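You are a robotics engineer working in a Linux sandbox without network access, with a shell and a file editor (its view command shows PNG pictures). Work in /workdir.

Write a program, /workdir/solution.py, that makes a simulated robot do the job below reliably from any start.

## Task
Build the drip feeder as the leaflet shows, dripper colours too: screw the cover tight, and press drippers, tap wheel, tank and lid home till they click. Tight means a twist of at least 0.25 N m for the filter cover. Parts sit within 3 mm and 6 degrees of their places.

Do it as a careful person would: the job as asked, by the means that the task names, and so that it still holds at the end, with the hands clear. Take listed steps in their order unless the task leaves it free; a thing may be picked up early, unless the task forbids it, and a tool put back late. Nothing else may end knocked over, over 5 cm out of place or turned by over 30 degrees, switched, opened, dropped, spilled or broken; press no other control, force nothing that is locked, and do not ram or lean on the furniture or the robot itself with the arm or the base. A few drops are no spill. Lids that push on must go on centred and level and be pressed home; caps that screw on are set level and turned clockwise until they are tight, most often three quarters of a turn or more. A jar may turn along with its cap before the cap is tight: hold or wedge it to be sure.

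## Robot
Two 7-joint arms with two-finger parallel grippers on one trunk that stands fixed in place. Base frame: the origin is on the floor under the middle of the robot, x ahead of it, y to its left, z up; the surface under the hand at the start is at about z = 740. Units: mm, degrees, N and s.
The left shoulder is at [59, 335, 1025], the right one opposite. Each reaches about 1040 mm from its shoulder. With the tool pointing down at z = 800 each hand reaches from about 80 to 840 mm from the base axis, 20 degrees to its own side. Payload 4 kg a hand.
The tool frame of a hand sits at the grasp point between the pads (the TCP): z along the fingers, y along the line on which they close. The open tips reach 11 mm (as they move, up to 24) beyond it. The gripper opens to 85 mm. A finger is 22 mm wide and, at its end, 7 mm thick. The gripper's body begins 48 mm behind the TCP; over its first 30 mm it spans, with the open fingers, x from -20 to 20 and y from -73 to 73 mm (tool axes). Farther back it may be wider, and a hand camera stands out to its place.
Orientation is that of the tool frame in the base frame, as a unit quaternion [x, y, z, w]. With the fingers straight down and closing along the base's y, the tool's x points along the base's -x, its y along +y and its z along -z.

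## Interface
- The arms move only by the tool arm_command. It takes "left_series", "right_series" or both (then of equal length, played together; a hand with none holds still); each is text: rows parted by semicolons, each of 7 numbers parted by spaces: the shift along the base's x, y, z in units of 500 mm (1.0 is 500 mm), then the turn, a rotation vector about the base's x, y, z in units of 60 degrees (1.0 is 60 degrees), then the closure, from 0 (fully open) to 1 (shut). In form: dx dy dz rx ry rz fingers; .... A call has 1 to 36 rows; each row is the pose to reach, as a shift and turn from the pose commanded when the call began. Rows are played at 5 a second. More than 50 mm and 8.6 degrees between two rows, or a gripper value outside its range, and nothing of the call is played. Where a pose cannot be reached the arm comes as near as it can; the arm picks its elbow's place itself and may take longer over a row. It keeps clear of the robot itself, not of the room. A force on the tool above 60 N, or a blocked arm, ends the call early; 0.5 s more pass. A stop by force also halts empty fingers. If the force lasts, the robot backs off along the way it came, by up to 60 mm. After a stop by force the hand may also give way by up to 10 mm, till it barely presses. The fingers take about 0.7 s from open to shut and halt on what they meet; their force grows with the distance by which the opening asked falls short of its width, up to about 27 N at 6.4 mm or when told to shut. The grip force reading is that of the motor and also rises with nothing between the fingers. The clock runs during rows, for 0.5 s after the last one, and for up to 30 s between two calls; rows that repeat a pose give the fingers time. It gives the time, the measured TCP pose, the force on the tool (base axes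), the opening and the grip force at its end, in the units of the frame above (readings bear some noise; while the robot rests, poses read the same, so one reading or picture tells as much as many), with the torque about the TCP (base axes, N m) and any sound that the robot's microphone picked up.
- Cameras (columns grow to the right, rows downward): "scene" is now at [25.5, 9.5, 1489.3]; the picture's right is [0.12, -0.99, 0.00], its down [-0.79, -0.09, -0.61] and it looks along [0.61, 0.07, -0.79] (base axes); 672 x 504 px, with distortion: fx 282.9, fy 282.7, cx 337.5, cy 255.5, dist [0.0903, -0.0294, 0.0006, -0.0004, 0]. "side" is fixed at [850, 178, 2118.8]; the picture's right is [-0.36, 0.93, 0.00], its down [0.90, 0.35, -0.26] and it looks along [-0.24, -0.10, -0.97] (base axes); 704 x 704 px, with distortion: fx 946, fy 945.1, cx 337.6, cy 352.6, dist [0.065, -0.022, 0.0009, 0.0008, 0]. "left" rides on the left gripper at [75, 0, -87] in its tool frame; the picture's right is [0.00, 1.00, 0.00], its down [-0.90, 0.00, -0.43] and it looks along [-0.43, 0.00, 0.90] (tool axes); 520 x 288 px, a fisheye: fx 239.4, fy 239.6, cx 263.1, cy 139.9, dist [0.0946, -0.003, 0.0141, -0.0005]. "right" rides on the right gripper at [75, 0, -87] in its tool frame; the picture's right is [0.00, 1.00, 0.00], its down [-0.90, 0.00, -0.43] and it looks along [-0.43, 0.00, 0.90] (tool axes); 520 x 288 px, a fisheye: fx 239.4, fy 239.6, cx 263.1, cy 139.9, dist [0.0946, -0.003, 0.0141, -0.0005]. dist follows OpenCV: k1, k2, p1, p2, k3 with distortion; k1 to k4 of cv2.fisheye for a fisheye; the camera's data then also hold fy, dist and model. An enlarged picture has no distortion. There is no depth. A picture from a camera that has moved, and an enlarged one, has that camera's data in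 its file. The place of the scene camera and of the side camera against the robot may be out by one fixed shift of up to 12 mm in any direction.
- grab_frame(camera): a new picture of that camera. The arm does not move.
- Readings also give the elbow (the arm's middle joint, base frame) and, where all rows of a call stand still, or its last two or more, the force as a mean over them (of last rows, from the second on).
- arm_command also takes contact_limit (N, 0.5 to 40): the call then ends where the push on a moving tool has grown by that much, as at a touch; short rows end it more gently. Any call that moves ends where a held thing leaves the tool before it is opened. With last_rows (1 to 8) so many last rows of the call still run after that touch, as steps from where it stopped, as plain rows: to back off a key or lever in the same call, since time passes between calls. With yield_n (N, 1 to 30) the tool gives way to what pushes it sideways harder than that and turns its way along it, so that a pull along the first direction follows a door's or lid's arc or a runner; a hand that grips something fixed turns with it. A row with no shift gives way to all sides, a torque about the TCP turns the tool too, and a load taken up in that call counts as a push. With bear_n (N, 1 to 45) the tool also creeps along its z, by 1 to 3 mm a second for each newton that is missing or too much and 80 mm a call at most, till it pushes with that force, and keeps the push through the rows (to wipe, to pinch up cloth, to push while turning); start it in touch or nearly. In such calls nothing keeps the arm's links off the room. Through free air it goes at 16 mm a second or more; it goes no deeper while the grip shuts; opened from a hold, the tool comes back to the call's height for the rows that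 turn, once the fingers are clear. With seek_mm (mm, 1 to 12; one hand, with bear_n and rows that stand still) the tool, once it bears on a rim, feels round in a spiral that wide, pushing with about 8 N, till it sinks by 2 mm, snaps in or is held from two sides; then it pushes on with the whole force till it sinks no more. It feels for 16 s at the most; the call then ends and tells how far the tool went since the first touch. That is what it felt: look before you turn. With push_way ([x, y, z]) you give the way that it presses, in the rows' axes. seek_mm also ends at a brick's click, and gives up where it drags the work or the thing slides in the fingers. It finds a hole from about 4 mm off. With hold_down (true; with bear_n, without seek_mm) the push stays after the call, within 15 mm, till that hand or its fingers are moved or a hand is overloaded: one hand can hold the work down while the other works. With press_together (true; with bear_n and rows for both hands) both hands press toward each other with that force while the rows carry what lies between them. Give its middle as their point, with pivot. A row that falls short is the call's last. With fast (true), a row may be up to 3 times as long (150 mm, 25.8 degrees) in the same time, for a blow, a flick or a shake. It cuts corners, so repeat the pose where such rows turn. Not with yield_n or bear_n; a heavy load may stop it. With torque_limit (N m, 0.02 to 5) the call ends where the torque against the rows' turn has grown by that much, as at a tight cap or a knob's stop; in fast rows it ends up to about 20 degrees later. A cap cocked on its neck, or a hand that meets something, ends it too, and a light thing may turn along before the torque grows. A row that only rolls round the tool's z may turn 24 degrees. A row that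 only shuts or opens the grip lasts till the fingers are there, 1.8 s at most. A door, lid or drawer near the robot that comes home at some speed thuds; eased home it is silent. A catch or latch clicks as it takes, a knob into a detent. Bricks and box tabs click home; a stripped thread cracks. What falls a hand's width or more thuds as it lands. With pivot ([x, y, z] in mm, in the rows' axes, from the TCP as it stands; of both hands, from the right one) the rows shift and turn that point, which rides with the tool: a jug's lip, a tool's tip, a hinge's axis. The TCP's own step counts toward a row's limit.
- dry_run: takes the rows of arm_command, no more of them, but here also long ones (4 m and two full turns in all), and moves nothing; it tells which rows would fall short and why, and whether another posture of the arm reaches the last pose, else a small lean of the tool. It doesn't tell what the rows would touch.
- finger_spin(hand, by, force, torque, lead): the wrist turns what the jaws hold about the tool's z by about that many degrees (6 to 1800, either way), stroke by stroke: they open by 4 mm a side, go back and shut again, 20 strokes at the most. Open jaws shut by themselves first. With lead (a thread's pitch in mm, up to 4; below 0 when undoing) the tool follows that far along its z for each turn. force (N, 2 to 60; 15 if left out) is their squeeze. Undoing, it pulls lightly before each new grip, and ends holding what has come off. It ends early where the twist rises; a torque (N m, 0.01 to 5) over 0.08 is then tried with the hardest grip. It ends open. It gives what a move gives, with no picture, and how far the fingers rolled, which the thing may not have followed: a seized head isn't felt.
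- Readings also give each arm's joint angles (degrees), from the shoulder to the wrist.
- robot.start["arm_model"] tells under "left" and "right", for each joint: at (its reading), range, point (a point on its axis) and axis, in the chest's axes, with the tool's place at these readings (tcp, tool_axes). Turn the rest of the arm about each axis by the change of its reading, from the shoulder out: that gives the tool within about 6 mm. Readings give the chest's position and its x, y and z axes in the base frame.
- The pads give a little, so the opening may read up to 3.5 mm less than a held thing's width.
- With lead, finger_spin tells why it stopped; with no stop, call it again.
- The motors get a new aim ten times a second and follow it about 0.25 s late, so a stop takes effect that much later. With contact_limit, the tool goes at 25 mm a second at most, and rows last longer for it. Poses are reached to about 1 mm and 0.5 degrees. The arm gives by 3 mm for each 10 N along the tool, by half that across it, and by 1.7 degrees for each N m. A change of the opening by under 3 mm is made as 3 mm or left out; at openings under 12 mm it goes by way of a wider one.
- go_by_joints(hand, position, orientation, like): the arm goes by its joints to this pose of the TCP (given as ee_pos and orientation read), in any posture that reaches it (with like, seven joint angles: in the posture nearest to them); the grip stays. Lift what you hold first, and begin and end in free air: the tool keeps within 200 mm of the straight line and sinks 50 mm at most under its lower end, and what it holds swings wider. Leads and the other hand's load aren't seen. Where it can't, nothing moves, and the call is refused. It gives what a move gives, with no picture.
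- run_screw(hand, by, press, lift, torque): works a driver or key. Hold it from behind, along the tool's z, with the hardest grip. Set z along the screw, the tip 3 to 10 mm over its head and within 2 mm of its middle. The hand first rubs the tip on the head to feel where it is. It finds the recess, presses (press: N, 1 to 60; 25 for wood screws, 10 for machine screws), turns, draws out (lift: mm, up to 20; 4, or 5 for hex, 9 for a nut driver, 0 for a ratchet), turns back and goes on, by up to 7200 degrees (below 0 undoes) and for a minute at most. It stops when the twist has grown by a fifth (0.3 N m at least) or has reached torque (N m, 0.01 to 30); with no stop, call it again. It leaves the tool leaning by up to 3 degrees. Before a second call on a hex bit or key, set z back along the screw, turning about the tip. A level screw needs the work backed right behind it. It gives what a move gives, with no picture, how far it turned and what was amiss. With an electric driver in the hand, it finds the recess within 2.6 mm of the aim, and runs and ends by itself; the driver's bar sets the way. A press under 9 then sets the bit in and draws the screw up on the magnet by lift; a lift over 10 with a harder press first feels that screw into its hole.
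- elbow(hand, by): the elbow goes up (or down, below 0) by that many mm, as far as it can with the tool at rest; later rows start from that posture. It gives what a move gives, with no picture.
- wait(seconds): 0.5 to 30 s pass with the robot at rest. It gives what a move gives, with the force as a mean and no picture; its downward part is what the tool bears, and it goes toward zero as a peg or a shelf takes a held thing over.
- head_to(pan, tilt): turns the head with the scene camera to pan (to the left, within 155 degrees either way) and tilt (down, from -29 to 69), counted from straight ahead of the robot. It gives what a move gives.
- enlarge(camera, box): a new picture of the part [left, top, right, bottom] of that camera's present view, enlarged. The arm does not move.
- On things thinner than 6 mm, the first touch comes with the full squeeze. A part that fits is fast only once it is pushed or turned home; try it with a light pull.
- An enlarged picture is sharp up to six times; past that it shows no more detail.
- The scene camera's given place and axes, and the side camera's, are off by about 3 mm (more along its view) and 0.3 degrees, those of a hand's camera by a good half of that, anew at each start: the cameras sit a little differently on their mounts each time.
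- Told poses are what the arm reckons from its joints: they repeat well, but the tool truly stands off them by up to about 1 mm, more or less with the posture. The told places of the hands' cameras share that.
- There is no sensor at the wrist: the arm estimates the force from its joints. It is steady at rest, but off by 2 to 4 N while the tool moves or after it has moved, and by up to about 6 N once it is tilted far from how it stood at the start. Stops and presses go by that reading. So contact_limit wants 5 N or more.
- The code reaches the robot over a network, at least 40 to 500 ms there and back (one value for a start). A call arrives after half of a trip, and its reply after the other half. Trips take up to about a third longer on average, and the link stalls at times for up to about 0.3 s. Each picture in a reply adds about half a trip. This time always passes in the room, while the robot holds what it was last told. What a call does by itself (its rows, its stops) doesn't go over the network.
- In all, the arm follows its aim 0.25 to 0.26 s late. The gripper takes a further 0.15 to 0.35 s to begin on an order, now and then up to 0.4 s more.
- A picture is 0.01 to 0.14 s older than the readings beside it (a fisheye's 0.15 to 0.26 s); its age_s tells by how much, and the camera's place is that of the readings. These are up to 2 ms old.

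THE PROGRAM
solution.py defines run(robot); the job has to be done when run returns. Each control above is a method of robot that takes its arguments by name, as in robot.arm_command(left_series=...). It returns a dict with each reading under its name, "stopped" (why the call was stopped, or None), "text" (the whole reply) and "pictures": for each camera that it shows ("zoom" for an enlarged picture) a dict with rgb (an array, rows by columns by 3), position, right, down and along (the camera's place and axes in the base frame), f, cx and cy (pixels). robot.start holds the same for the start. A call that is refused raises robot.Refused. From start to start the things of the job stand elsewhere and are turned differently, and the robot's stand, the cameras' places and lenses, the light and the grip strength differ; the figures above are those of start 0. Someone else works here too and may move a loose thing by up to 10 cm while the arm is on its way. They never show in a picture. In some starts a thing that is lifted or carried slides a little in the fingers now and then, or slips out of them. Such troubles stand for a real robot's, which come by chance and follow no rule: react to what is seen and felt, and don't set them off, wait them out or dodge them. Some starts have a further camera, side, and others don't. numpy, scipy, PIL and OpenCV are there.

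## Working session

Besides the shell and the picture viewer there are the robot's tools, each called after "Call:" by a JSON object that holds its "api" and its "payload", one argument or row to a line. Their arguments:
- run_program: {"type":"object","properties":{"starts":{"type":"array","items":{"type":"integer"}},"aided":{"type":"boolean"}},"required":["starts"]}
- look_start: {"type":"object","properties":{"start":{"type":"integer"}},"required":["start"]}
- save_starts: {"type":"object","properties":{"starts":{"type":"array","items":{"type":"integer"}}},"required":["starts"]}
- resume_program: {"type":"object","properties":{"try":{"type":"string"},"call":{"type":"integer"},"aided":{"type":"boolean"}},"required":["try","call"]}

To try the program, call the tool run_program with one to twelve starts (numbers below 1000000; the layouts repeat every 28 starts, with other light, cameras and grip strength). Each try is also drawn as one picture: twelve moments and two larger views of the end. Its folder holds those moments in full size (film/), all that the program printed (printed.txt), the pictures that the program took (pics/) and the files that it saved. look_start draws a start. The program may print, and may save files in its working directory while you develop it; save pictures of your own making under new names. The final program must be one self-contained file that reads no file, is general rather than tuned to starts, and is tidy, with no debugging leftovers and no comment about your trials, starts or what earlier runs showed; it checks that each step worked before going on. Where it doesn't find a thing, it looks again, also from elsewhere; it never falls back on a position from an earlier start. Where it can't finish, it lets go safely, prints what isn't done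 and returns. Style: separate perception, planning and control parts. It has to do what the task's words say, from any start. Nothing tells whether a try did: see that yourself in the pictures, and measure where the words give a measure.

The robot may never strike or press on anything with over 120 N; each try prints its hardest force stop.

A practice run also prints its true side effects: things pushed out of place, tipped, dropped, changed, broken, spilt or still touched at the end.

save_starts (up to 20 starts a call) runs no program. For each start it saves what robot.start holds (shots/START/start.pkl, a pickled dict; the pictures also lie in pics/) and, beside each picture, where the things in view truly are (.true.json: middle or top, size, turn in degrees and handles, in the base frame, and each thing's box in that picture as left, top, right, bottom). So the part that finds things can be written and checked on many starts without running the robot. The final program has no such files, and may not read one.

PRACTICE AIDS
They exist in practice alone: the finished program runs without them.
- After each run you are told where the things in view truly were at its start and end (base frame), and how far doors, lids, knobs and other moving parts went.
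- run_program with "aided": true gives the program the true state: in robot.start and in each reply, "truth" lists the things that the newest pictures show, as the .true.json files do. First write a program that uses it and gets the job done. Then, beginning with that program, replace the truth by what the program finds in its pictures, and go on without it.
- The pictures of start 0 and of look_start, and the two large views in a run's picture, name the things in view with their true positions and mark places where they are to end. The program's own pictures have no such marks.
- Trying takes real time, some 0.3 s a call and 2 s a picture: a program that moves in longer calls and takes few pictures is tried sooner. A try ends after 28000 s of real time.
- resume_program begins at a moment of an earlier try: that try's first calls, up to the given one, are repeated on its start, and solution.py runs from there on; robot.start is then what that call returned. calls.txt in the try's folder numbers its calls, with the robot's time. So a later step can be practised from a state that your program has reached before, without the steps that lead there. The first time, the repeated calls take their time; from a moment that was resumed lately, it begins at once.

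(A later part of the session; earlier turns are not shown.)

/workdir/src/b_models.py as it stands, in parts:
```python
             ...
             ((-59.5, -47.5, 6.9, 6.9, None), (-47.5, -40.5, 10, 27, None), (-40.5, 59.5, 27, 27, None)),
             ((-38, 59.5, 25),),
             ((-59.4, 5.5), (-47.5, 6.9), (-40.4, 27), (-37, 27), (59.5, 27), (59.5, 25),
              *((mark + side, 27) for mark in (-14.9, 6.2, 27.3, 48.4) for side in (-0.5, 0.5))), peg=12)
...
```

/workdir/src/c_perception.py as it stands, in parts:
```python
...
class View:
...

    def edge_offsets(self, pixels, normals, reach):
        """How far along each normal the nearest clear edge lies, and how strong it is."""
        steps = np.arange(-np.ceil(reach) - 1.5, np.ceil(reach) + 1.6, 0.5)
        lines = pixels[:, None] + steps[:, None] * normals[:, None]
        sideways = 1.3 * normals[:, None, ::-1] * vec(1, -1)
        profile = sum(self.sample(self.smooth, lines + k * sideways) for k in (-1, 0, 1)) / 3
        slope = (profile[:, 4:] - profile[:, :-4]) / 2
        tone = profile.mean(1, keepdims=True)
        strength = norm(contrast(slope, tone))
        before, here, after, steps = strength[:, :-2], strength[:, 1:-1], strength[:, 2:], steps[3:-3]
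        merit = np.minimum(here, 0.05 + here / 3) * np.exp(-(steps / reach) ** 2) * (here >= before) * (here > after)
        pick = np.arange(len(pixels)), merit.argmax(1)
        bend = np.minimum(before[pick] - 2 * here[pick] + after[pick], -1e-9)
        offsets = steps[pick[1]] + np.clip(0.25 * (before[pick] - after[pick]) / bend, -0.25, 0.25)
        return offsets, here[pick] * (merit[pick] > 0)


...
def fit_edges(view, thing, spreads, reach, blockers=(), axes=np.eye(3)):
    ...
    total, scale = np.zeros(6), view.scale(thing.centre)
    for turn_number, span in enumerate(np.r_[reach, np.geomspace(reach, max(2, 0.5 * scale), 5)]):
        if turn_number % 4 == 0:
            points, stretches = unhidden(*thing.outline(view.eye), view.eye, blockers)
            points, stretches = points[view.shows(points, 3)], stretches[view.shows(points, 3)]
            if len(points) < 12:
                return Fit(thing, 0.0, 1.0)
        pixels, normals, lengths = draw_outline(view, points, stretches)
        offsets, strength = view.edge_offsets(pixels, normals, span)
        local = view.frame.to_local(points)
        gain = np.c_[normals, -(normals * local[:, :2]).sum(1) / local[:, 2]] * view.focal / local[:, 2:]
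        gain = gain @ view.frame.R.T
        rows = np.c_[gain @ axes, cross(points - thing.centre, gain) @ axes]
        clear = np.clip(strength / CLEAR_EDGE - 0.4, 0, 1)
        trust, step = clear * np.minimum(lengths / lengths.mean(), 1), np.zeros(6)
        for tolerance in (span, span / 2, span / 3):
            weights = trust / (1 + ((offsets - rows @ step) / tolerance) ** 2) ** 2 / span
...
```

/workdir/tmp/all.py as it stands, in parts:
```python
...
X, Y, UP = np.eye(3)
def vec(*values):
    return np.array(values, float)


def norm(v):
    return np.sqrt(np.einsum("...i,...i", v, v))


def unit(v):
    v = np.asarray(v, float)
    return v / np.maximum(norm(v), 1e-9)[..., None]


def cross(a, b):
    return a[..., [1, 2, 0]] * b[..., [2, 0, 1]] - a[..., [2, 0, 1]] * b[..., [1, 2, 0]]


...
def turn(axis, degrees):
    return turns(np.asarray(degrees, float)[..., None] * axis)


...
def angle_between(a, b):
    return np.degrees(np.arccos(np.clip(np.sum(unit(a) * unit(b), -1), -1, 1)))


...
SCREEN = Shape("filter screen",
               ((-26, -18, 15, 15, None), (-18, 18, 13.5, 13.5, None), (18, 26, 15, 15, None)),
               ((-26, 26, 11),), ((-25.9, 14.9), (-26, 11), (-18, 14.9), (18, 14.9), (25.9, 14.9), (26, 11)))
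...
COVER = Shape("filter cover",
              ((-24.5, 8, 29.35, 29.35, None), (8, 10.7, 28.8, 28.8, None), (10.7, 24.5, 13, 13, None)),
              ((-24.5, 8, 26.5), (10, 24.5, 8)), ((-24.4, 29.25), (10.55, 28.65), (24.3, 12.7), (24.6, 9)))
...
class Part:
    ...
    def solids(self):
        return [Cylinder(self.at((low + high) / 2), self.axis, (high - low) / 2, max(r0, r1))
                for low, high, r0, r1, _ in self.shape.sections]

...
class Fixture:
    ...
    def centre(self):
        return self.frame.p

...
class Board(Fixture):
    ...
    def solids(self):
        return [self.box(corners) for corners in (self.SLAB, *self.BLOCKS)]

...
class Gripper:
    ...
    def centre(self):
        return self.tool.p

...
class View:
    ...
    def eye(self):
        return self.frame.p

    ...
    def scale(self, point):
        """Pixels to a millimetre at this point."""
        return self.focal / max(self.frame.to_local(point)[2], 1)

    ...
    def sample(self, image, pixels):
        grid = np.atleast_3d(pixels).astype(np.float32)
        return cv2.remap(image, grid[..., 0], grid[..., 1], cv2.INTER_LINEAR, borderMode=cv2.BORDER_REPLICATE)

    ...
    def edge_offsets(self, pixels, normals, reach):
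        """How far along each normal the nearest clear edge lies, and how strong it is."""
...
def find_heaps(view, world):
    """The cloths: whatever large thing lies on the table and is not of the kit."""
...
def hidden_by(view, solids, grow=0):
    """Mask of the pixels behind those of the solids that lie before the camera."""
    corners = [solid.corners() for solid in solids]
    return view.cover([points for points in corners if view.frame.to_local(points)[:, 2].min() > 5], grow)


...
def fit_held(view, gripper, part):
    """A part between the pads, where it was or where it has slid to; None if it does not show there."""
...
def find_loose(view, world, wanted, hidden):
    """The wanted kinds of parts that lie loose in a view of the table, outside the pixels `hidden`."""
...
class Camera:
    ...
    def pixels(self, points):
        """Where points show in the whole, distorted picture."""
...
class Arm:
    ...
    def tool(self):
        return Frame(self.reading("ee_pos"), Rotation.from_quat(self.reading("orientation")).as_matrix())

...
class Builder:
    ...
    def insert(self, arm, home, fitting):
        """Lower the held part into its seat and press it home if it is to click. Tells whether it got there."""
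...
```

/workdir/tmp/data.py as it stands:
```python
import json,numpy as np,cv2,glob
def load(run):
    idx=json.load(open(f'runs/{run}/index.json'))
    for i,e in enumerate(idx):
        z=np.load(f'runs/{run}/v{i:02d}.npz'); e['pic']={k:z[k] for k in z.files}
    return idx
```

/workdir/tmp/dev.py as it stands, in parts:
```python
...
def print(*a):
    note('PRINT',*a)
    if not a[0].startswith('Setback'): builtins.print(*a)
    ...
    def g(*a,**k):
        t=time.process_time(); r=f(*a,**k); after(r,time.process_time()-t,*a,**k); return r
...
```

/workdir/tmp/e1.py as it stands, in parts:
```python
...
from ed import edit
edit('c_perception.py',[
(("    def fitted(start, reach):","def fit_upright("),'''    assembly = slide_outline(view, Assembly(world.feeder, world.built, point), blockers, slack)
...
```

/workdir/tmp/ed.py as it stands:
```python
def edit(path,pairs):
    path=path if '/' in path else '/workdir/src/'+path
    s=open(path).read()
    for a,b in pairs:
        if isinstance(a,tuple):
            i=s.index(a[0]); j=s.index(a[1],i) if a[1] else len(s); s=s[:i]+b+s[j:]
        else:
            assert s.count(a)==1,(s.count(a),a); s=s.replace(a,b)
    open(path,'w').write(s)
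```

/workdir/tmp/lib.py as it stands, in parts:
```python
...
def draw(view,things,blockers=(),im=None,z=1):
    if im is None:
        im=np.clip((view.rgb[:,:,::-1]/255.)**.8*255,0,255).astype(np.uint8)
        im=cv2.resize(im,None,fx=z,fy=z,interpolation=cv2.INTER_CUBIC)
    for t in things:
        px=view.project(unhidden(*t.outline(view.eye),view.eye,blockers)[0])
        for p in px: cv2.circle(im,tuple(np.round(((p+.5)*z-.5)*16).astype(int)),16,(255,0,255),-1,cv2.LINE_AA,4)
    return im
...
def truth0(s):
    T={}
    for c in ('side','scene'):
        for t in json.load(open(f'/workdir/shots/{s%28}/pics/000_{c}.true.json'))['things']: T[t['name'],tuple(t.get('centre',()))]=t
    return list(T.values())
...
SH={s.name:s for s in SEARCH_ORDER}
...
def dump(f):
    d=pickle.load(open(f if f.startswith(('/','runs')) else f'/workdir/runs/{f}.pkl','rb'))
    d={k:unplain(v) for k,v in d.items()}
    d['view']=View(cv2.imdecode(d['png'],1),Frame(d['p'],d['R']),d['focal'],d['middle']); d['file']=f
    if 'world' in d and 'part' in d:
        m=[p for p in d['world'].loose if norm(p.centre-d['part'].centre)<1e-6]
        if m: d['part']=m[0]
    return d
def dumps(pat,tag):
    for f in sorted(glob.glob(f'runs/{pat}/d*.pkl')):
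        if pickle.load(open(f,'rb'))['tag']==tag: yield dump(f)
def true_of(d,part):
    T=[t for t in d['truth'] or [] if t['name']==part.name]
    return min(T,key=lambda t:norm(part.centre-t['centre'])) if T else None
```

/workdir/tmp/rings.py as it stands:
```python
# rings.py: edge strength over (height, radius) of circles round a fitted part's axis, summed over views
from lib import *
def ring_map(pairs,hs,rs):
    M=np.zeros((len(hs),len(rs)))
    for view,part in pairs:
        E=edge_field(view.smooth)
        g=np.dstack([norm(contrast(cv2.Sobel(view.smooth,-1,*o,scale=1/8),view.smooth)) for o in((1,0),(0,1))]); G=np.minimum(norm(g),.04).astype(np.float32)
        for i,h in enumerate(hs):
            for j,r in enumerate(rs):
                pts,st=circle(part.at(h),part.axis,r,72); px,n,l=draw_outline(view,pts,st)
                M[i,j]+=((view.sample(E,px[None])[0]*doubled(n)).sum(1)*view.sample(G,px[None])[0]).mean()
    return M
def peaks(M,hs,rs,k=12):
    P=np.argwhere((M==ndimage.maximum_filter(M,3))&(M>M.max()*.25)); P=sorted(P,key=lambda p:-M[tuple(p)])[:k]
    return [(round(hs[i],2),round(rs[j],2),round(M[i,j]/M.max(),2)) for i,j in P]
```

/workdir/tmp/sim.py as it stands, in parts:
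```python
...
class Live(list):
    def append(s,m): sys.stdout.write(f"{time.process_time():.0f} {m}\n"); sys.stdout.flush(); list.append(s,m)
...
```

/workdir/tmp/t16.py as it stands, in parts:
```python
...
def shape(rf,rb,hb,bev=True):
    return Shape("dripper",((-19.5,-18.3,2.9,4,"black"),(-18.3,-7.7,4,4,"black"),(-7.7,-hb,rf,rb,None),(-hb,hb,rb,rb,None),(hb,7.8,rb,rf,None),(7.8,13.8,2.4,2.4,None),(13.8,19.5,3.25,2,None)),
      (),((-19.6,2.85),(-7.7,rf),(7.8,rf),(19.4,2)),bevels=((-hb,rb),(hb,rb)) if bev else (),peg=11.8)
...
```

View /workdir/tmp/m.jpg

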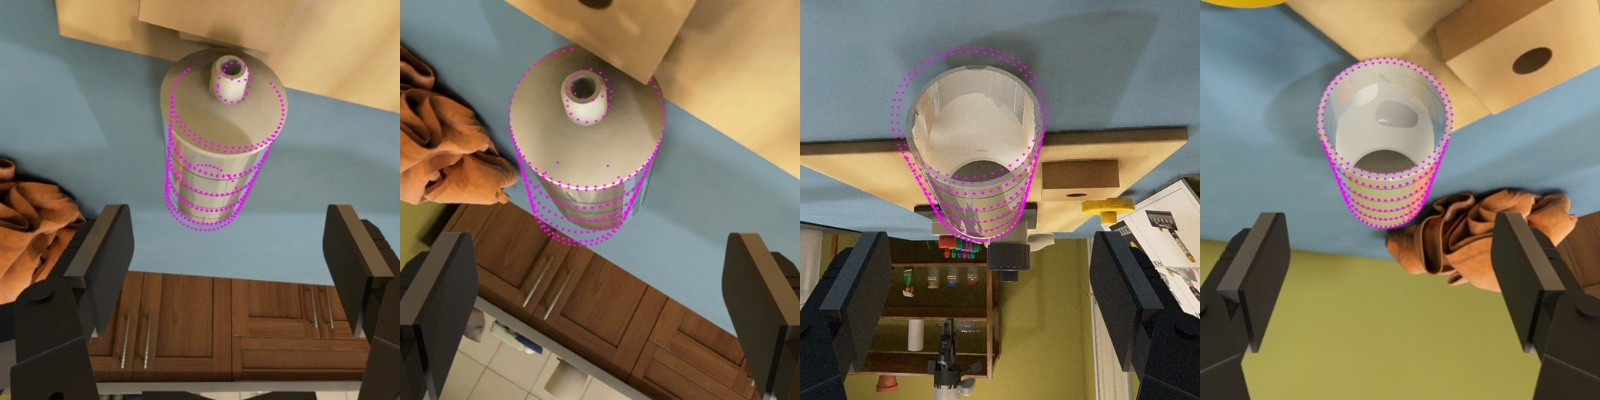

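```bash
cd /workdir && for s in 6 18; do echo "--- $s"; sed -n '/== orange seal/,/== filter cover/p' runs/018_start$s/log.txt | grep -v '^  #' | grep -v mate | cut -c1-200; done
```

```text
--- 6
== orange seal fit left c7.1 at [729.4 683.3 752.2] ax [ 0.7 -0.  -0.7] mid [-8.8 -0.  23.3] open 48.0 z [ 0.4 -0.1 -0.9] gz [ 0.6  0.4 -0.7] 0.3s
 d74 again orange seal moved [11.1  5.9  2.7] ax [-0.29, -0.86, 0.43] s 0.6 err [144.5 500.2  -1.1] tilt 0/65
== orange seal SHIFT left c10.1 at [740.5 689.2 754.9] ax [-0.7  0.  -0.7] mid [-4.  -0.  20.5] open 41.64 z [ 0.1  0.3 -0.9] gz [-0.3 -0.3 -0.9] 6.4s
 d75 again orange seal moved [ 0.4 -5.1  1.3] ax [0.12, 0.99, -0.06] s 0.56 err [144.9 495.1   0.2] tilt 0/94
== orange seal fit left c10.7 at [740.9 684.1 756.2] ax [ 1.   0.  -0.1] mid [-9.5 -0.  21.6] open 42.0 z [ 0.5 -0.2 -0.9] gz [-0.3 -0.9 -0.1] 6.3s
 d76 again orange seal moved [-6.  -3.6 -0.3] ax [0.44, 0.89, 0.05] s 0.54 err [138.9 491.5  -0.1] tilt 0/87
== orange seal fit left c15.8 at [734.9 680.5 755.9] ax [ 1.  -0.  -0.1] mid [-9.5  0.  21.6] open 48.0 z [ 0.4 -0.2 -0.9] gz [-0.3 -0.9 -0.1] 7.3s
 d77 again orange seal moved [-13.6  -5.4  -8.1] ax [-0.15, -0.04, 0.99] s 0.42 err [125.4 486.1  -8.2] tilt 0/9
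== orange seal fit left c4.4 at [721.4 675.1 747.8] ax [-0.  0. -1.] mid [ 7.   0.  24.1] open 48.0 z [ 0.2  0.  -1. ] gz [ 0.  0. -1.] 0.7s
 d78 again orange seal NONE err [125.4 486.1  -8.2] tilt 0/9
PRINT Setback: the orange seal is not where it was.
 d79 survey 4/4 10s [86, 80, 59, 80]
== orange seal fit left c3.1 at [595.4 189.8 756.5] ax [ 0. -0. -1.] mid [-0.  -0.  24.1] open 48.0 z [-0.  0. -1.] gz [ 0.  0. -1.] 4.9s
 d80 again orange seal moved [2.5 0.2 0.8] ax [0.0, 0.0, 1.0] s 0.75 err [1.9 1.  1.3] tilt 0/0
 d81 held slid [-0.1 -0.1 -0. ] swung [ 0.2 -1.  -0. ] s 0.51 err [1.4 0.8 1.3] tilt 0/1
 d84 upright filter screen [0.3 0.3 0.1] hit 109 sup 0.67 err [ 1.3  1.2 -0.5] tilt 0/0
 d85 held slid [-0.2  0.2 -0.1] swung [0.  0.2 0. ] s 0.54 err [1.8 1.4 1. ] tilt 1/0
 d88 upright filter screen [0.1 0.4 0.1] hit 67 sup 0.51 err [ 0.9  1.2 -0.9] tilt 0/0
 inserted True [ 0.1 -0.5  1.6]
 d91 seated orange seal [-0.2  0.3  1.3] lean 0.36 err [2.  1.6 0.7] tilt 0/0
 d92 upright orange seal [-0.7 -0.3  0.6] hit 175 sup 0.93 err [1.6 1.  0.1] tilt 0/0
== filter cover fit left c0.5 at [558.7 389.1 764.5] ax [ 0.  0. -1.] mid [-0.   0.   9.2] open 74.7 z [-0.  0. -1.] gz [ 0.  0. -1.] 0.5s
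--- 18
== orange seal fit left c22.5 at [872.  551.  756.1] ax [ 1.  -0.  -0.1] mid [-9.5 -0.  21.6] open 48.0 z [ 0.6 -0.2 -0.8] gz [-0.  -1.  -0.1] 8.1s
 d67 again orange seal moved [16.1  2.8 10.1] ax [-0.38, 0.04, -0.92] s 0.31 err [172.1 587.8  10.1] tilt 0/157
== orange seal SHIFT left c17.4 at [888.1 553.8 766.1] ax [-0.7 -0.3  0.6] mid [ 4.   0.7 16. ] open 48.12 z [ 0.4  0.5 -0.8] gz [-0.3 -0.7 -0.7] 21.9s
 d68 again orange seal moved [  7.6 -17.1 -10.1] ax [-1.0, 0.01, -0.03] s 0.35 err [179.7 570.6   0.1] tilt 0/92
== orange seal fit left c16.5 at [895.7 536.6 756.1] ax [ 0.9 -0.  -0.4] mid [-9.3 -0.  22.5] open 48.0 z [ 0.4  0.2 -0.9] gz [-0.  -0.9 -0.4] 6.9s
 d69 again orange seal moved [-16.4  10.8  -0.1] ax [1.0, -0.01, -0.0] s 0.32 err [163.3 581.5  -0. ] tilt 0/90
== orange seal SHIFT left c20.4 at [879.3 547.5 756. ] ax [0.8 0.2 0.6] mid [-7.  -0.4 16. ] open 48.22 z [ 0.6  0.1 -0.8] gz [-0.3 -0.7 -0.7] 18.3s
 d70 again orange seal moved [ -3.1 -13.6  -9.4] ax [0.0, -0.0, 1.0] s 0.32 err [160.2 567.9  -9.4] tilt 0/0
PRINT Setback: the fingers missed the orange seal.
 d71 survey 4/4 6s [88, 80, 70, 84]
== orange seal fit right c3.3 at [714.5 -33.9 756.5] ax [ 0.2 -0.  -1. ] mid [-7.4  0.  24. ] open 48.0 z [ 0.1  0.2 -1. ] gz [ 0.   0.2 -1. ] 2.1s
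 d72 again orange seal moved [ 0.9 -0.1  1.1] ax [0.0, 0.0, 1.0] s 0.75 err [-0.6  0.   1.6] tilt 0/0
 d73 held slid [-0.6 -0.2 -0.4] swung [ 0.3 -1.   0.1] s 0.66 err [-0.8  0.1  1.5] tilt 1/1
 d76 upright filter screen [-0.3 -0.2  0. ] hit 87 sup 0.62 err [-0.9  0.3 -0.1] tilt 0/0
 d77 held slid [ 0.1 -0.3  0.1] swung [-0.1  0.1 -0. ] s 0.65 err [-0.2 -0.2  1.2] tilt 1/0
 d80 upright filter screen [-0.3 -0.3  0. ] hit 59 sup 0.65 err [-0.8  0.1 -0.7] tilt 0/0
 inserted True [0.4 0.7 1.8]
 d83 seated orange seal [-0.2  0.4  0.7] lean 0.4 err [-1.3  0.5  1.3] tilt 0/0
 d84 upright orange seal [0.1 0.2 0.4] hit 171 sup 0.9 err [-1.   0.2  0.9] tilt 0/0
== filter cover fit right c0.3 at [427.7 290.8 772.1] ax [ 0.  0. -1.] mid [0.  0.  9.2] open 74.7 z [ 0.2  0.  -1. ] gz [ 0.  0. -1.] 1.1s
```

```bash
cd /workdir && export OMP_NUM_THREADS=1 OPENBLAS_NUM_THREADS=1 && cat > tmp/t43.py <<'E'
# survey regression: t43.py k n [pattern]
from lib import *
k,n=map(int,sys.argv[1:3]); t0=time.time()
F=sorted(glob.glob('runs/%s/d*.pkl'%(sys.argv[3] if len(sys.argv)>3 else '*_start*')))
F=[f for f in F if pickle.load(open(f,'rb'))['tag']=='survey' and '016_start5/' not in f][k::n]
for f in F:
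    d=dump(f); w=d['world']; v=d['view']; st=int(re.search(r'start(\d+)',f)[1])
    head=v.eye[2]>1400
    first=not w.built and not w.loose
    T=truth0(st) if first else d['truth']
    if not T or not head: continue
    wanted=[(SH[s],c) for s,c in d['wanted']]; w.loose=[]; w.heaps=[]
    R=w.loose=find_loose(v,w,wanted,False); H=find_heaps(v,w); out=[]
    names=Counter(Part(s,c,None,None).name for s,c in wanted)
    for r in R:
        t=min([t for t in T if t['name']==r.name],key=lambda t:norm(r.centre-t['centre']),default=None)
        e=norm(r.centre-t['centre']) if t else 999; names[r.name]-=1
        da=abs(angle_between(r.axis,UP)-t['tilt']) if t and r.shape is not SCREEN else 0
        if e>14 or da>30: out.append(f"{'FALSE' if e>40 else 'off'} {r.name} {r.centre.round()} e{e:.0f} a{da:.0f} s{r.score:.2f}")
    out+=[f'missing {k}' for k,c in names.items() if c]
    print(f[5:-4],len(wanted),f'min {min([r.score for r in R],default=0):.2f}',*out,sep=' | ',flush=True)
print('time',(time.time()-t0)/len(F))
E
(python3 tmp/t43.py 0 2 > tmp/o0.txt 2>&1 &); python3 tmp/t43.py 1 2 > tmp/o1.txt 2>&1; sleep 20; cat tmp/o0.txt tmp/o1.txt | sort | grep -E 'FALSE|off|missing|time|Error' | cut -c1-230; cat tmp/o0.txt tmp/o1.txt | wc -l
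```

```text
Still running in the background as job /tmp/bash_jobs.1000/31d73b8e5cb4 (pid 6454).
```

```bash
cd /workdir && python3 - <<'E'
import cv2,numpy as np
ims=[cv2.imread(f'runs/018_start{s}/d000.jpg') for s in (6,18)]
print(ims[0].shape)
h,w=ims[0].shape[:2]
cv2.imwrite('tmp/m.jpg',np.vstack([cv2.resize(i[int(h*.2):int(h*.62),int(w*.15):int(w*.8)],None,fx=.9,fy=.9) for i in ims]))
E
```

```text
(977, 1982, 3)
```

View /workdir/tmp/m.jpg

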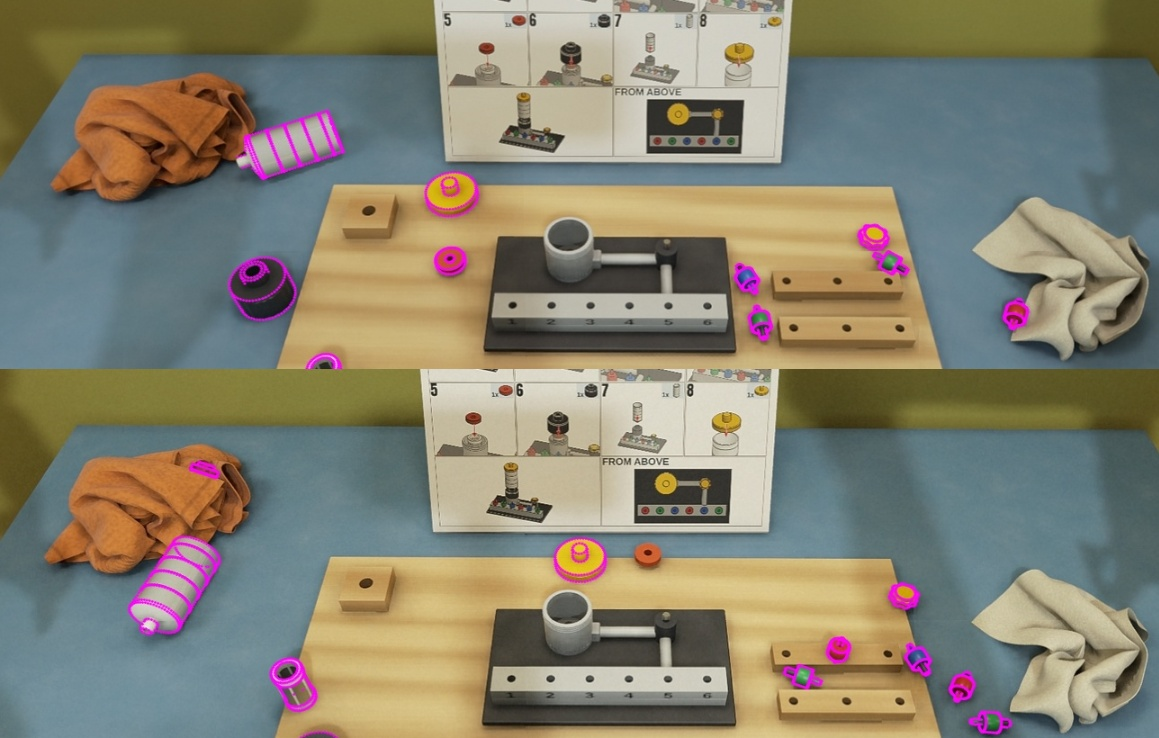

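```bash
cat /tmp/bash_jobs.1000/31d73b8e5cb4/stdout
```

```text
014_start21/d094 | 4 | min 0.59 | missing orange seal
014_start21/d099 | 4 | min 0.59 | off orange seal [436. -78. 751.] e6 a32 s0.64
014_start21/d108 | 4 | min 0.54 | FALSE orange seal [704.  59. 756.] e92 a13 s0.54
014_start21/d110 | 4 | min 0.54 | FALSE orange seal [704.  59. 756.] e92 a13 s0.54
014_start21/d114 | 4 | min 0.53 | FALSE orange seal [704.  59. 756.] e92 a13 s0.53
014_start21/d117 | 4 | min 0.53 | FALSE orange seal [704.  59. 756.] e92 a13 s0.53
014_start21/d120 | 4 | min 0.53 | FALSE orange seal [704.  59. 756.] e92 a13 s0.53
014_start21/d123 | 4 | min 0.53 | FALSE orange seal [704.  59. 756.] e92 a13 s0.53
014_start21/d125 | 4 | min 0.53 | FALSE orange seal [704.  59. 756.] e92 a13 s0.53
014_start21/d128 | 4 | min 0.53 | FALSE orange seal [704.  59. 756.] e92 a13 s0.53
014_start24/d022 | 8 | min 0.56 | missing blue dripper
014_start24/d044 | 7 | min 0.57 | missing blue dripper
014_start24/d053 | 7 | min 0.56 | missing blue dripper
014_start24/d062 | 7 | min 0.59 | missing blue dripper
014_start24/d071 | 7 | min 0.55 | missing blue dripper
014_start24/d080 | 7 | min 0.60 | missing blue dripper
014_start24/d089 | 7 | min 0.56 | missing blue dripper
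014_start24/d098 | 7 | min 0.60 | missing blue dripper
014_start24/d107 | 7 | min 0.58 | missing blue dripper
014_start24/d116 | 7 | min 0.55 | missing blue dripper
014_start24/d125 | 7 | min 0.56 | missing blue dripper
014_start24/d134 | 7 | min 0.59 | missing blue dripper
014_start24/d143 | 7 | min 0.56 | missing blue dripper
014_start24/d152 | 7 | min 0.57 | missing blue dripper
014_start24/d161 | 7 | min 0.57 | missing blue dripper
016_start14/d090 | 4 | min 0.60 | off orange seal [437. -74. 751.] e5 a32 s0.60
016_start24/d000 | 12 | min 0.57 | off blue dripper [ 621. -207.  766.] e8 a48 s0.66
018_start11/d051 | 6 | min 0.53 | off tap wheel [ 557. -125.  766.] e6 a49 s0.70
018_start15/d022 | 10 | min 0.66 | FALSE blue dripper [544. -74. 758.] e46 a0 s0.92
018_start17/d034 | 8 | min 0.57 | off feed tank [630. 439. 777.] e16 a7 s0.57
018_start17/d059 | 7 | min 0.55 | off feed tank [630. 439. 777.] e16 a7 s0.55
018_start18/d000 | 12 | min 0.47 | FALSE orange seal [871. 551. 756.] e605 a127 s0.47
018_start18/d023 | 9 | min 0.44 | FALSE orange seal [872. 551. 756.] e605 a127 s0.44
018_start6/d048 | 7 | min 0.39 | FALSE orange seal [729. 683. 752.] e512 a45 s0.39
time 6.622439263159769
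93
```

```bash
cd /workdir && export OMP_NUM_THREADS=1 OPENBLAS_NUM_THREADS=1 && cat > tmp/t44.py <<'E'
from lib import *
rng=np.random.default_rng(0)
for st in (1,2,3,5,6,9,10,11,15,17,18):
    D=[d for d in dumps(f'018_start{st}','held')]
    for d in (D[0],[x for x in D if x['part'].shape is COVER][0]):
        v=d['view']; px=rng.uniform(10,v.size-10,(6000,2)); n=unit(rng.normal(size=(6000,2)))
        o,s=v.edge_offsets(px,n,3); tone=v.sample(v.smooth,px[None])[0].mean(1)
        print(st,d['file'][-8:-4],v.size,round(v.scale(d['part'].centre),1),*[f"{lo}-{hi}: {np.percentile(s[(tone>lo)&(tone<hi)],[30,60]).round(3).tolist()}" for lo,hi in((0,35),(35,70),(70,130),(130,255)) if ((tone>lo)&(tone<hi)).sum()>100])
E
sed -i 's/\.round(3)\.tolist()/.astype(float).round(3).tolist()/' tmp/t44.py; python3 tmp/t44.py
```

```text
1 d002 [520. 520.] 8.3 0-35: [0.006, 0.009] 35-70: [0.005, 0.008] 70-130: [0.002, 0.004] 130-255: [0.002, 0.002]
1 d081 [520. 520.] 6.0 0-35: [0.007, 0.01] 35-70: [0.006, 0.014] 70-130: [0.004, 0.01] 130-255: [0.002, 0.004]
2 d002 [520. 520.] 8.6 0-35: [0.015, 0.022] 35-70: [0.009, 0.013] 70-130: [0.006, 0.01] 130-255: [0.004, 0.007]
2 d079 [520. 520.] 5.3 0-35: [0.019, 0.027] 35-70: [0.014, 0.024] 70-130: [0.01, 0.021] 130-255: [0.005, 0.008]
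3 d004 [520. 520.] 8.9 0-35: [0.008, 0.012] 35-70: [0.005, 0.008] 70-130: [0.003, 0.005] 130-255: [0.002, 0.003]
3 d081 [520. 520.] 5.5 0-35: [0.01, 0.016] 35-70: [0.006, 0.01] 70-130: [0.004, 0.007] 130-255: [0.003, 0.005]
5 d002 [520. 520.] 10.0 0-35: [0.014, 0.021] 35-70: [0.009, 0.013] 70-130: [0.005, 0.007] 130-255: [0.003, 0.004]
5 d084 [520. 520.] 5.5 0-35: [0.015, 0.022] 35-70: [0.01, 0.016] 70-130: [0.006, 0.009] 130-255: [0.004, 0.006]
6 d002 [520. 520.] 10.8 0-35: [0.012, 0.018] 35-70: [0.008, 0.012] 70-130: [0.005, 0.007] 130-255: [0.003, 0.004]
6 d094 [520. 520.] 5.1 0-35: [0.015, 0.021] 35-70: [0.01, 0.021] 70-130: [0.006, 0.015] 130-255: [0.004, 0.006]
9 d002 [520. 520.] 10.5 0-35: [0.012, 0.019] 35-70: [0.008, 0.012] 70-130: [0.004, 0.006] 130-255: [0.003, 0.004]
9 d075 [520. 520.] 5.9 0-35: [0.012, 0.017] 35-70: [0.009, 0.014] 70-130: [0.005, 0.011] 130-255: [0.003, 0.005]
10 d002 [520. 520.] 8.4 0-35: [0.008, 0.012] 35-70: [0.005, 0.007] 70-130: [0.003, 0.012] 130-255: [0.002, 0.003]
10 d079 [520. 520.] 5.3 0-35: [0.007, 0.011] 35-70: [0.005, 0.008] 70-130: [0.004, 0.013] 130-255: [0.002, 0.005]
11 d002 [520. 520.] 8.9 0-35: [0.008, 0.013] 35-70: [0.006, 0.009] 70-130: [0.004, 0.007]
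11 d133 [520. 520.] 5.3 0-35: [0.02, 0.029] 35-70: [0.014, 0.021] 70-130: [0.01, 0.024] 130-255: [0.005, 0.008]
15 d002 [520. 520.] 9.5 0-35: [0.008, 0.014] 35-70: [0.005, 0.008] 70-130: [0.003, 0.004] 130-255: [0.003, 0.005]
15 d096 [520. 520.] 5.1 0-35: [0.011, 0.016] 35-70: [0.007, 0.015] 70-130: [0.004, 0.009] 130-255: [0.003, 0.006]
17 d002 [520. 520.] 10.6 0-35: [0.01, 0.016] 35-70: [0.005, 0.008] 70-130: [0.005, 0.01] 130-255: [0.002, 0.003]
17 d099 [520. 520.] 5.2 0-35: [0.01, 0.014] 35-70: [0.006, 0.012] 70-130: [0.005, 0.013] 130-255: [0.003, 0.005]
18 d002 [520. 520.] 10.7 0-35: [0.01, 0.016] 35-70: [0.005, 0.007] 70-130: [0.004, 0.005]
18 d086 [520. 520.] 5.1 0-35: [0.009, 0.014] 35-70: [0.006, 0.014] 70-130: [0.004, 0.011] 130-255: [0.003, 0.005]
```

```bash
cd /workdir && export OMP_NUM_THREADS=1 OPENBLAS_NUM_THREADS=1 && cat > tmp/t45.py <<'E'
# held regression with margins: t45.py k n [shape names]
from lib import *
import lib
k,n=map(int,sys.argv[1:3]); t0=time.time(); only=sys.argv[3:]
try: F=pickle.load(open('tmp/heldlist.pkl','rb'))
except Exception:
    F=[]
    for run in sorted(glob.glob('runs/01[6-9]_start*')+glob.glob('runs/02*_start*')):
        prev=None; nd=0
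        for l in open(run+'/log.txt'):
            m=re.match(r' d(\d+) (held|again)',l)
            if m:
                if m[2]=='held' and prev=='again':
                    f=f'{run}/d{int(m[1]):03d}.pkl'; d=pickle.load(open(f,'rb'))
                    nd+=d['part'][1]=='dripper'
                    if d['truth'] and (d['part'][1]!='dripper' or nd%2 or 'start17' in f): F.append((f,d['part'][1]))
                prev=m[2]
    pickle.dump(F,open('tmp/heldlist.pkl','wb'))
F=[f for f,s in F if not only or any(o in s for o in only)][k::n]
fe=lib.fit_edges
def spy(*a,**k):
    r=fe(*a,**k); L.append(r); return r
lib.fit_edges=spy; res={}
for f in F:
    d=dump(f); p=d['part']; g=d['gripper']; v=d['view']; t=true_of(d,p); un=hidden_by(v,g.solids())
    if t is None: continue
    err=lambda r:(norm(r.centre-t['centre']),min(abs(angle_between(r.axis,UP)-t['tilt']),abs(180-angle_between(r.axis,UP)-t['tilt']) if p.shape is SCREEN else 99))
    L=[]; r=fit_held(v,g,p); ok=r is not None and err(r)[0]<3.6 and err(r)[1]<5
    # slid prior
    across=g.tool.R[:,1]; way=unit(cross(across,p.centre-v.eye)); s=1 if len(f)%2==int(f[-5])%2 else -1
    base=r if ok else p
    L=[]; r2=fit_held(v,g,replace(base,centre=base.centre+5*s*way,axis=turn(across,-13.*s)@base.axis)); ok2=r2 is not None and err(r2)[0]<3.6 and err(r2)[1]<5
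    res.setdefault(p.shape.name,[]).append((ok,ok2,r.score if r else 0,*(err(r) if ok else (np.nan,np.nan))))
    if not ok: print('BAD',f[5:-4],p.name,r and np.round([*err(r),r.score],2),flush=True)
    if not ok2: print('  slid',f[5:-4],p.name,r2 and np.round([*err(r2),r2.score],2),flush=True)
pickle.dump(res,open(f'tmp/held{k}.pkl','wb'))
E
cat > tmp/held.sh <<'E'
#!/bin/bash
export OMP_NUM_THREADS=1 OPENBLAS_NUM_THREADS=1; cd /workdir
python3 tmp/t45.py 0 2 "$@" > tmp/o0.txt 2>&1 & sleep 15; python3 tmp/t45.py 1 2 "$@" > tmp/o1.txt 2>&1; wait; cat tmp/o0.txt tmp/o1.txt | sort | cut -c1-100
python3 -c "
import pickle,numpy as np
R=[pickle.load(open(f'tmp/held{k}.pkl','rb')) for k in (0,1)]
for s in sorted({*R[0],*R[1]}):
    a=np.array(R[0].get(s,[])+R[1].get(s,[]),float); print(s,len(a),'ok',int(a[:,0].sum()),'slid ok',int(a[:,1].sum()),'score min/med',a[:,2].min().round(2),np.median(a[:,2]).round(2),'err',np.nanmean(a[:,3:],0).round(2))
"
E
chmod +x tmp/held.sh; rm -f tmp/heldlist.pkl; time tmp/held.sh
```

```text
  slid 016_start14/d130 feed tank [4.2  4.07 0.42]
  slid 016_start14/d137 tank lid [ 4.56 11.26  0.61]
  slid 018_start11/d056 tap wheel [ 2.51 99.    0.38]
  slid 018_start11/d078 tap wheel [ 1.51 99.    0.69]
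  slid 018_start11/d133 filter cover [ 5.79 15.1   0.57]
  slid 018_start11/d149 filter cover [ 6.96 16.46  0.56]
  slid 018_start2/d096 feed tank [17.35 16.96  0.32]
  slid 018_start3/d050 tap wheel [3.65 3.52 0.7 ]
  slid 018_start6/d094 filter cover [5.87 1.37 0.56]
BAD 018_start10/d096 feed tank None
BAD 018_start10/d101 feed tank [4.23 2.54 0.37]
BAD 018_start11/d056 tap wheel [ 2.42 99.    0.39]
BAD 018_start11/d078 tap wheel [ 1.59 99.    0.7 ]
BAD 018_start11/d133 filter cover [ 9.1  16.33  0.56]
BAD 018_start17/d045 red dripper [ 6.33 14.64  0.74]
BAD 018_start2/d096 feed tank None
dripper 49 ok 48 slid ok 49 score min/med 0.48 0.79 err [1.4  0.79]
feed tank 19 ok 16 slid ok 17 score min/med 0.0 0.71 err [1.68 0.67]
filter cover 15 ok 14 slid ok 12 score min/med 0.43 0.56 err [1.66 0.78]
filter screen 14 ok 14 slid ok 14 score min/med 0.52 0.67 err [1.21 0.28]
orange seal 16 ok 16 slid ok 16 score min/med 0.51 0.64 err [1.46 0.47]
tank lid 14 ok 14 slid ok 13 score min/med 0.49 0.57 err [1.41 1.3 ]
tap wheel 16 ok 14 slid ok 13 score min/med 0.39 0.75 err [1.89 0.96]
real	1m52.520s
user	3m7.708s
sys	0m1.803s
```

```bash
cd /workdir && export OMP_NUM_THREADS=1 OPENBLAS_NUM_THREADS=1 && cat > tmp/t46.py <<'E'
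from rings import *
F=[f for f,s in pickle.load(open('tmp/heldlist.pkl','rb')) if s==sys.argv[1]]
pairs=[];ims=[]
for f in F:
    d=dump(f); p=d['part']; g=d['gripper']; v=d['view']; t=true_of(d,p); r=fit_held(v,g,p)
    if r is None: continue
    a=angle_between(v.eye-r.centre,r.axis); ok=norm(r.centre-t['centre'])<3 and abs(angle_between(r.axis,UP)-t['tilt'])<1.6
    print(f[5:-4],round(a),ok,round(r.score,2),end='; ')
    if ok and a<float(sys.argv[2]): pairs.append((v,r)); ims.append(cv2.resize(draw(v,[r],g.solids()),(450,450)))
for hs,rs in eval(sys.argv[3]):
    M=ring_map(pairs,hs,rs); print('\n',[tuple(map(float,x)) for x in peaks(M,hs,rs,8)])
ims=(ims+[0*ims[0]]*8)[:8]
cv2.imwrite('tmp/m.jpg',np.vstack([np.hstack(ims[:4]),np.hstack(ims[4:])]))
E
python3 tmp/t46.py 'feed tank' 30 '[(np.arange(-62,-35,1.),np.arange(1,8,.25)),(np.arange(-50,-30,1.),np.arange(20,28,.25)),(np.arange(56,62,.25),np.arange(23,29,.2))]'
```

```text
016_start14/d123 38 True 0.73; 016_start14/d130 10 True 0.31; 016_start21/d102 55 True 0.81; 016_start24/d123 48 True 0.77; 016_start24/d135 38 True 0.72; 016_start24/d142 9 True 0.74; 018_start1/d098 8 True 0.77; 018_start10/d101 7 False 0.37; 018_start11/d169 9 True 0.75; 018_start15/d113 87 True 0.77; 018_start17/d122 22 True 0.62; 018_start18/d103 38 True 0.71; 018_start2/d101 7 False 0.41; 018_start3/d098 7 True 0.82; 018_start5/d106 6 False 0.54; 018_start6/d111 28 True 0.65; 018_start9/d092 8 True 0.54; 
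 [(-38.0, 3.75, 1.0), (-44.0, 3.75, 0.95), (-54.0, 3.25, 0.77)]

 [(-49.0, 25.75, 1.0), (-43.0, 25.5, 0.92), (-40.0, 25.0, 0.87), (-40.0, 27.75, 0.65), (-33.0, 24.75, 0.6), (-35.0, 27.75, 0.51), (-31.0, 23.0, 0.46)]

 [(59.5, 27.0, 1.0), (59.5, 25.0, 0.78), (61.25, 24.2, 0.59), (56.0, 27.2, 0.33)]
```

View /workdir/tmp/m.jpg

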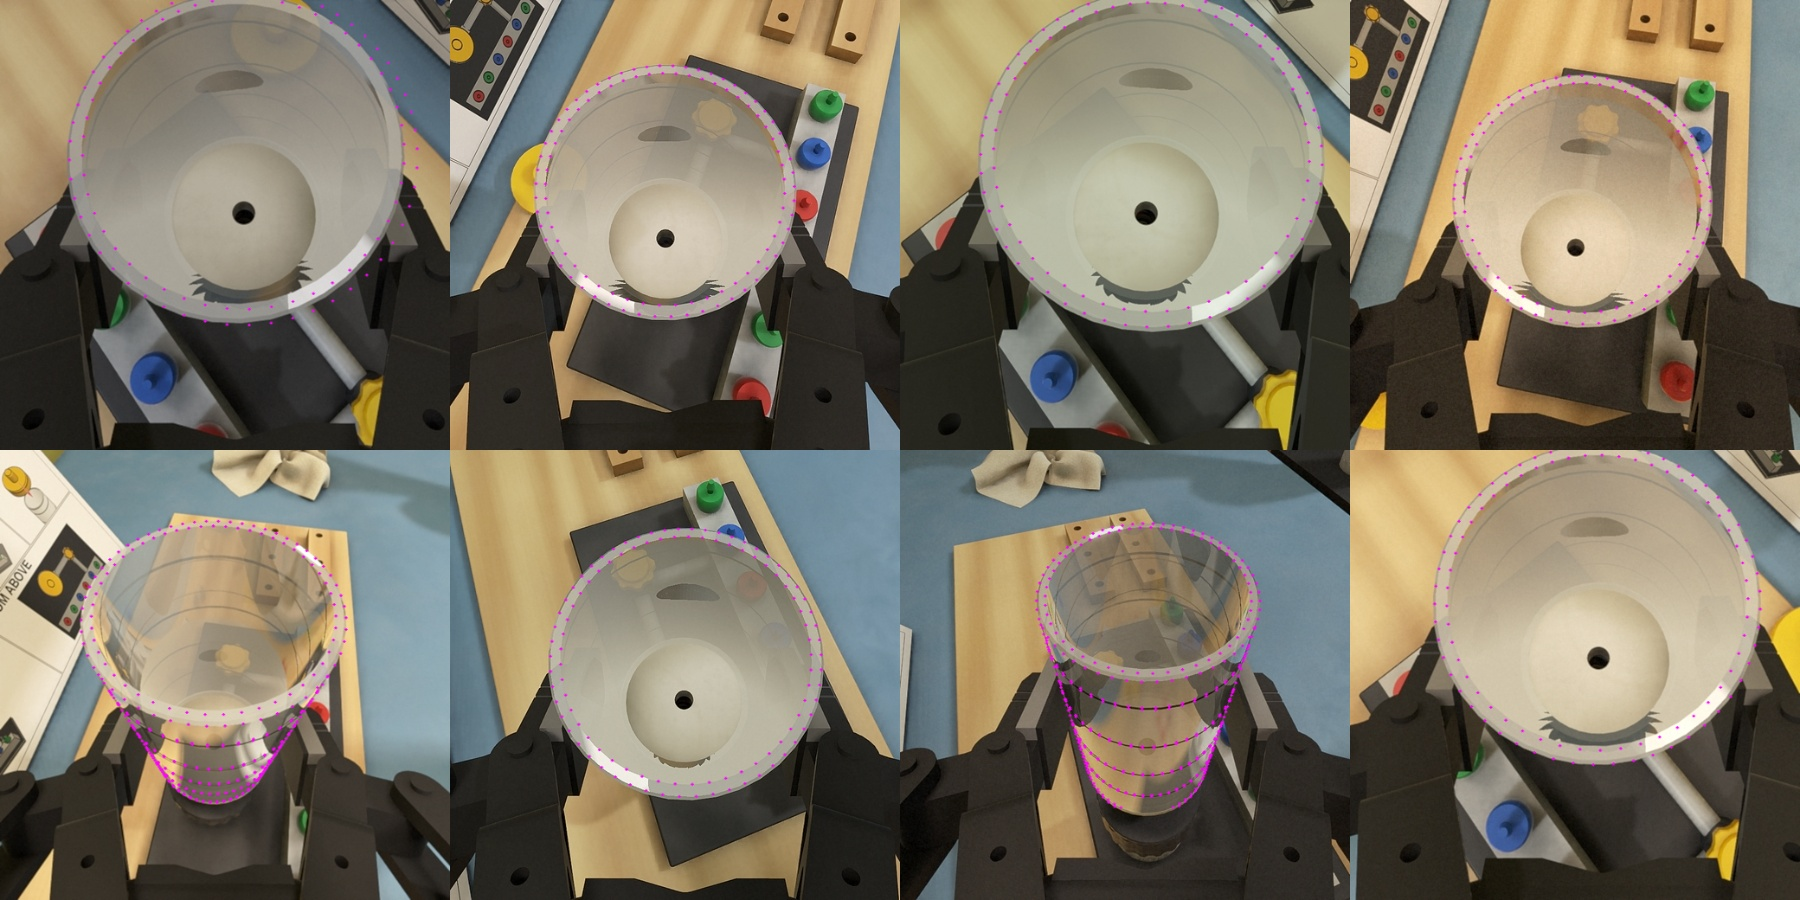

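```bash
cd /workdir && cat > tmp/e.py <<'E'
import sys; sys.path.insert(0,'/workdir/tmp')
from ed import edit
edit('b_models.py',[('''             ((-38, 59.5, 25),),
             ((-59.4, 5.5), (-47.5, 6.9),''','''             ((-39.5, 59.5, 25), (-44, -39.5, 10)),
             ((-59.4, 5.5), (-47.5, 6.9), (-44, 3.75), (-39.5, 25),''')])
edit('c_perception.py',[('''    def edge_offsets(self, pixels, normals, reach):
        """How far along each normal the nearest clear edge lies, and how strong it is."""''','''    def edge_offsets(self, pixels, normals, reach, breadth):
        """How far along each normal the nearest clear edge lies, and how strong it is over `breadth` pixels."""'''),
('''        sideways = 1.3 * normals[:, None, ::-1] * vec(1, -1)
        profile = sum(self.sample(self.smooth, lines + k * sideways) for k in (-1, 0, 1)) / 3
''','''        sideways = np.linspace(-0.5, 0.5, int(breadth / 2) + 2)[:, None, None, None] * breadth * normals[:, None, ::-1] * vec(1, -1)
        profile = sum(self.sample(self.smooth, lines + aside) for aside in sideways) / len(sideways)
'''),
('view.edge_offsets(pixels, normals, span)','view.edge_offsets(pixels, normals, span, np.clip(1.8 * scale, 2.6, 11))')])
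E
python3 tmp/e.py; tmp/held.sh
```

```text
  slid 018_start11/d056 tap wheel [ 2.49 99.    0.36]
  slid 018_start11/d078 tap wheel [ 1.8 99.   0.6]
  slid 018_start11/d133 filter cover [5.71 0.3  0.53]
  slid 018_start2/d096 feed tank None
  slid 018_start3/d050 tap wheel [3.68 3.48 0.69]
  slid 018_start5/d002 green dripper [ 6.26 13.48  0.68]
  slid 018_start9/d099 tank lid [ 4.46 10.41  0.62]
BAD 018_start11/d056 tap wheel [ 2.45 99.    0.38]
BAD 018_start11/d078 tap wheel [ 1.49 99.    0.65]
BAD 018_start17/d045 red dripper [ 6.1  14.73  0.71]
BAD 018_start2/d096 feed tank None
BAD 018_start9/d099 tank lid [3.63 3.46 0.59]
dripper 49 ok 48 slid ok 48 score min/med 0.49 0.8 err [1.41 0.8 ]
feed tank 19 ok 18 slid ok 18 score min/med 0.0 0.7 err [1.7  0.49]
filter cover 15 ok 15 slid ok 14 score min/med 0.47 0.54 err [1.63 0.72]
filter screen 14 ok 14 slid ok 14 score min/med 0.5 0.66 err [1.21 0.28]
orange seal 16 ok 16 slid ok 16 score min/med 0.52 0.63 err [1.47 0.48]
tank lid 14 ok 13 slid ok 13 score min/med 0.5 0.57 err [1.32 1.39]
tap wheel 16 ok 14 slid ok 13 score min/med 0.38 0.75 err [1.9  0.79]
```

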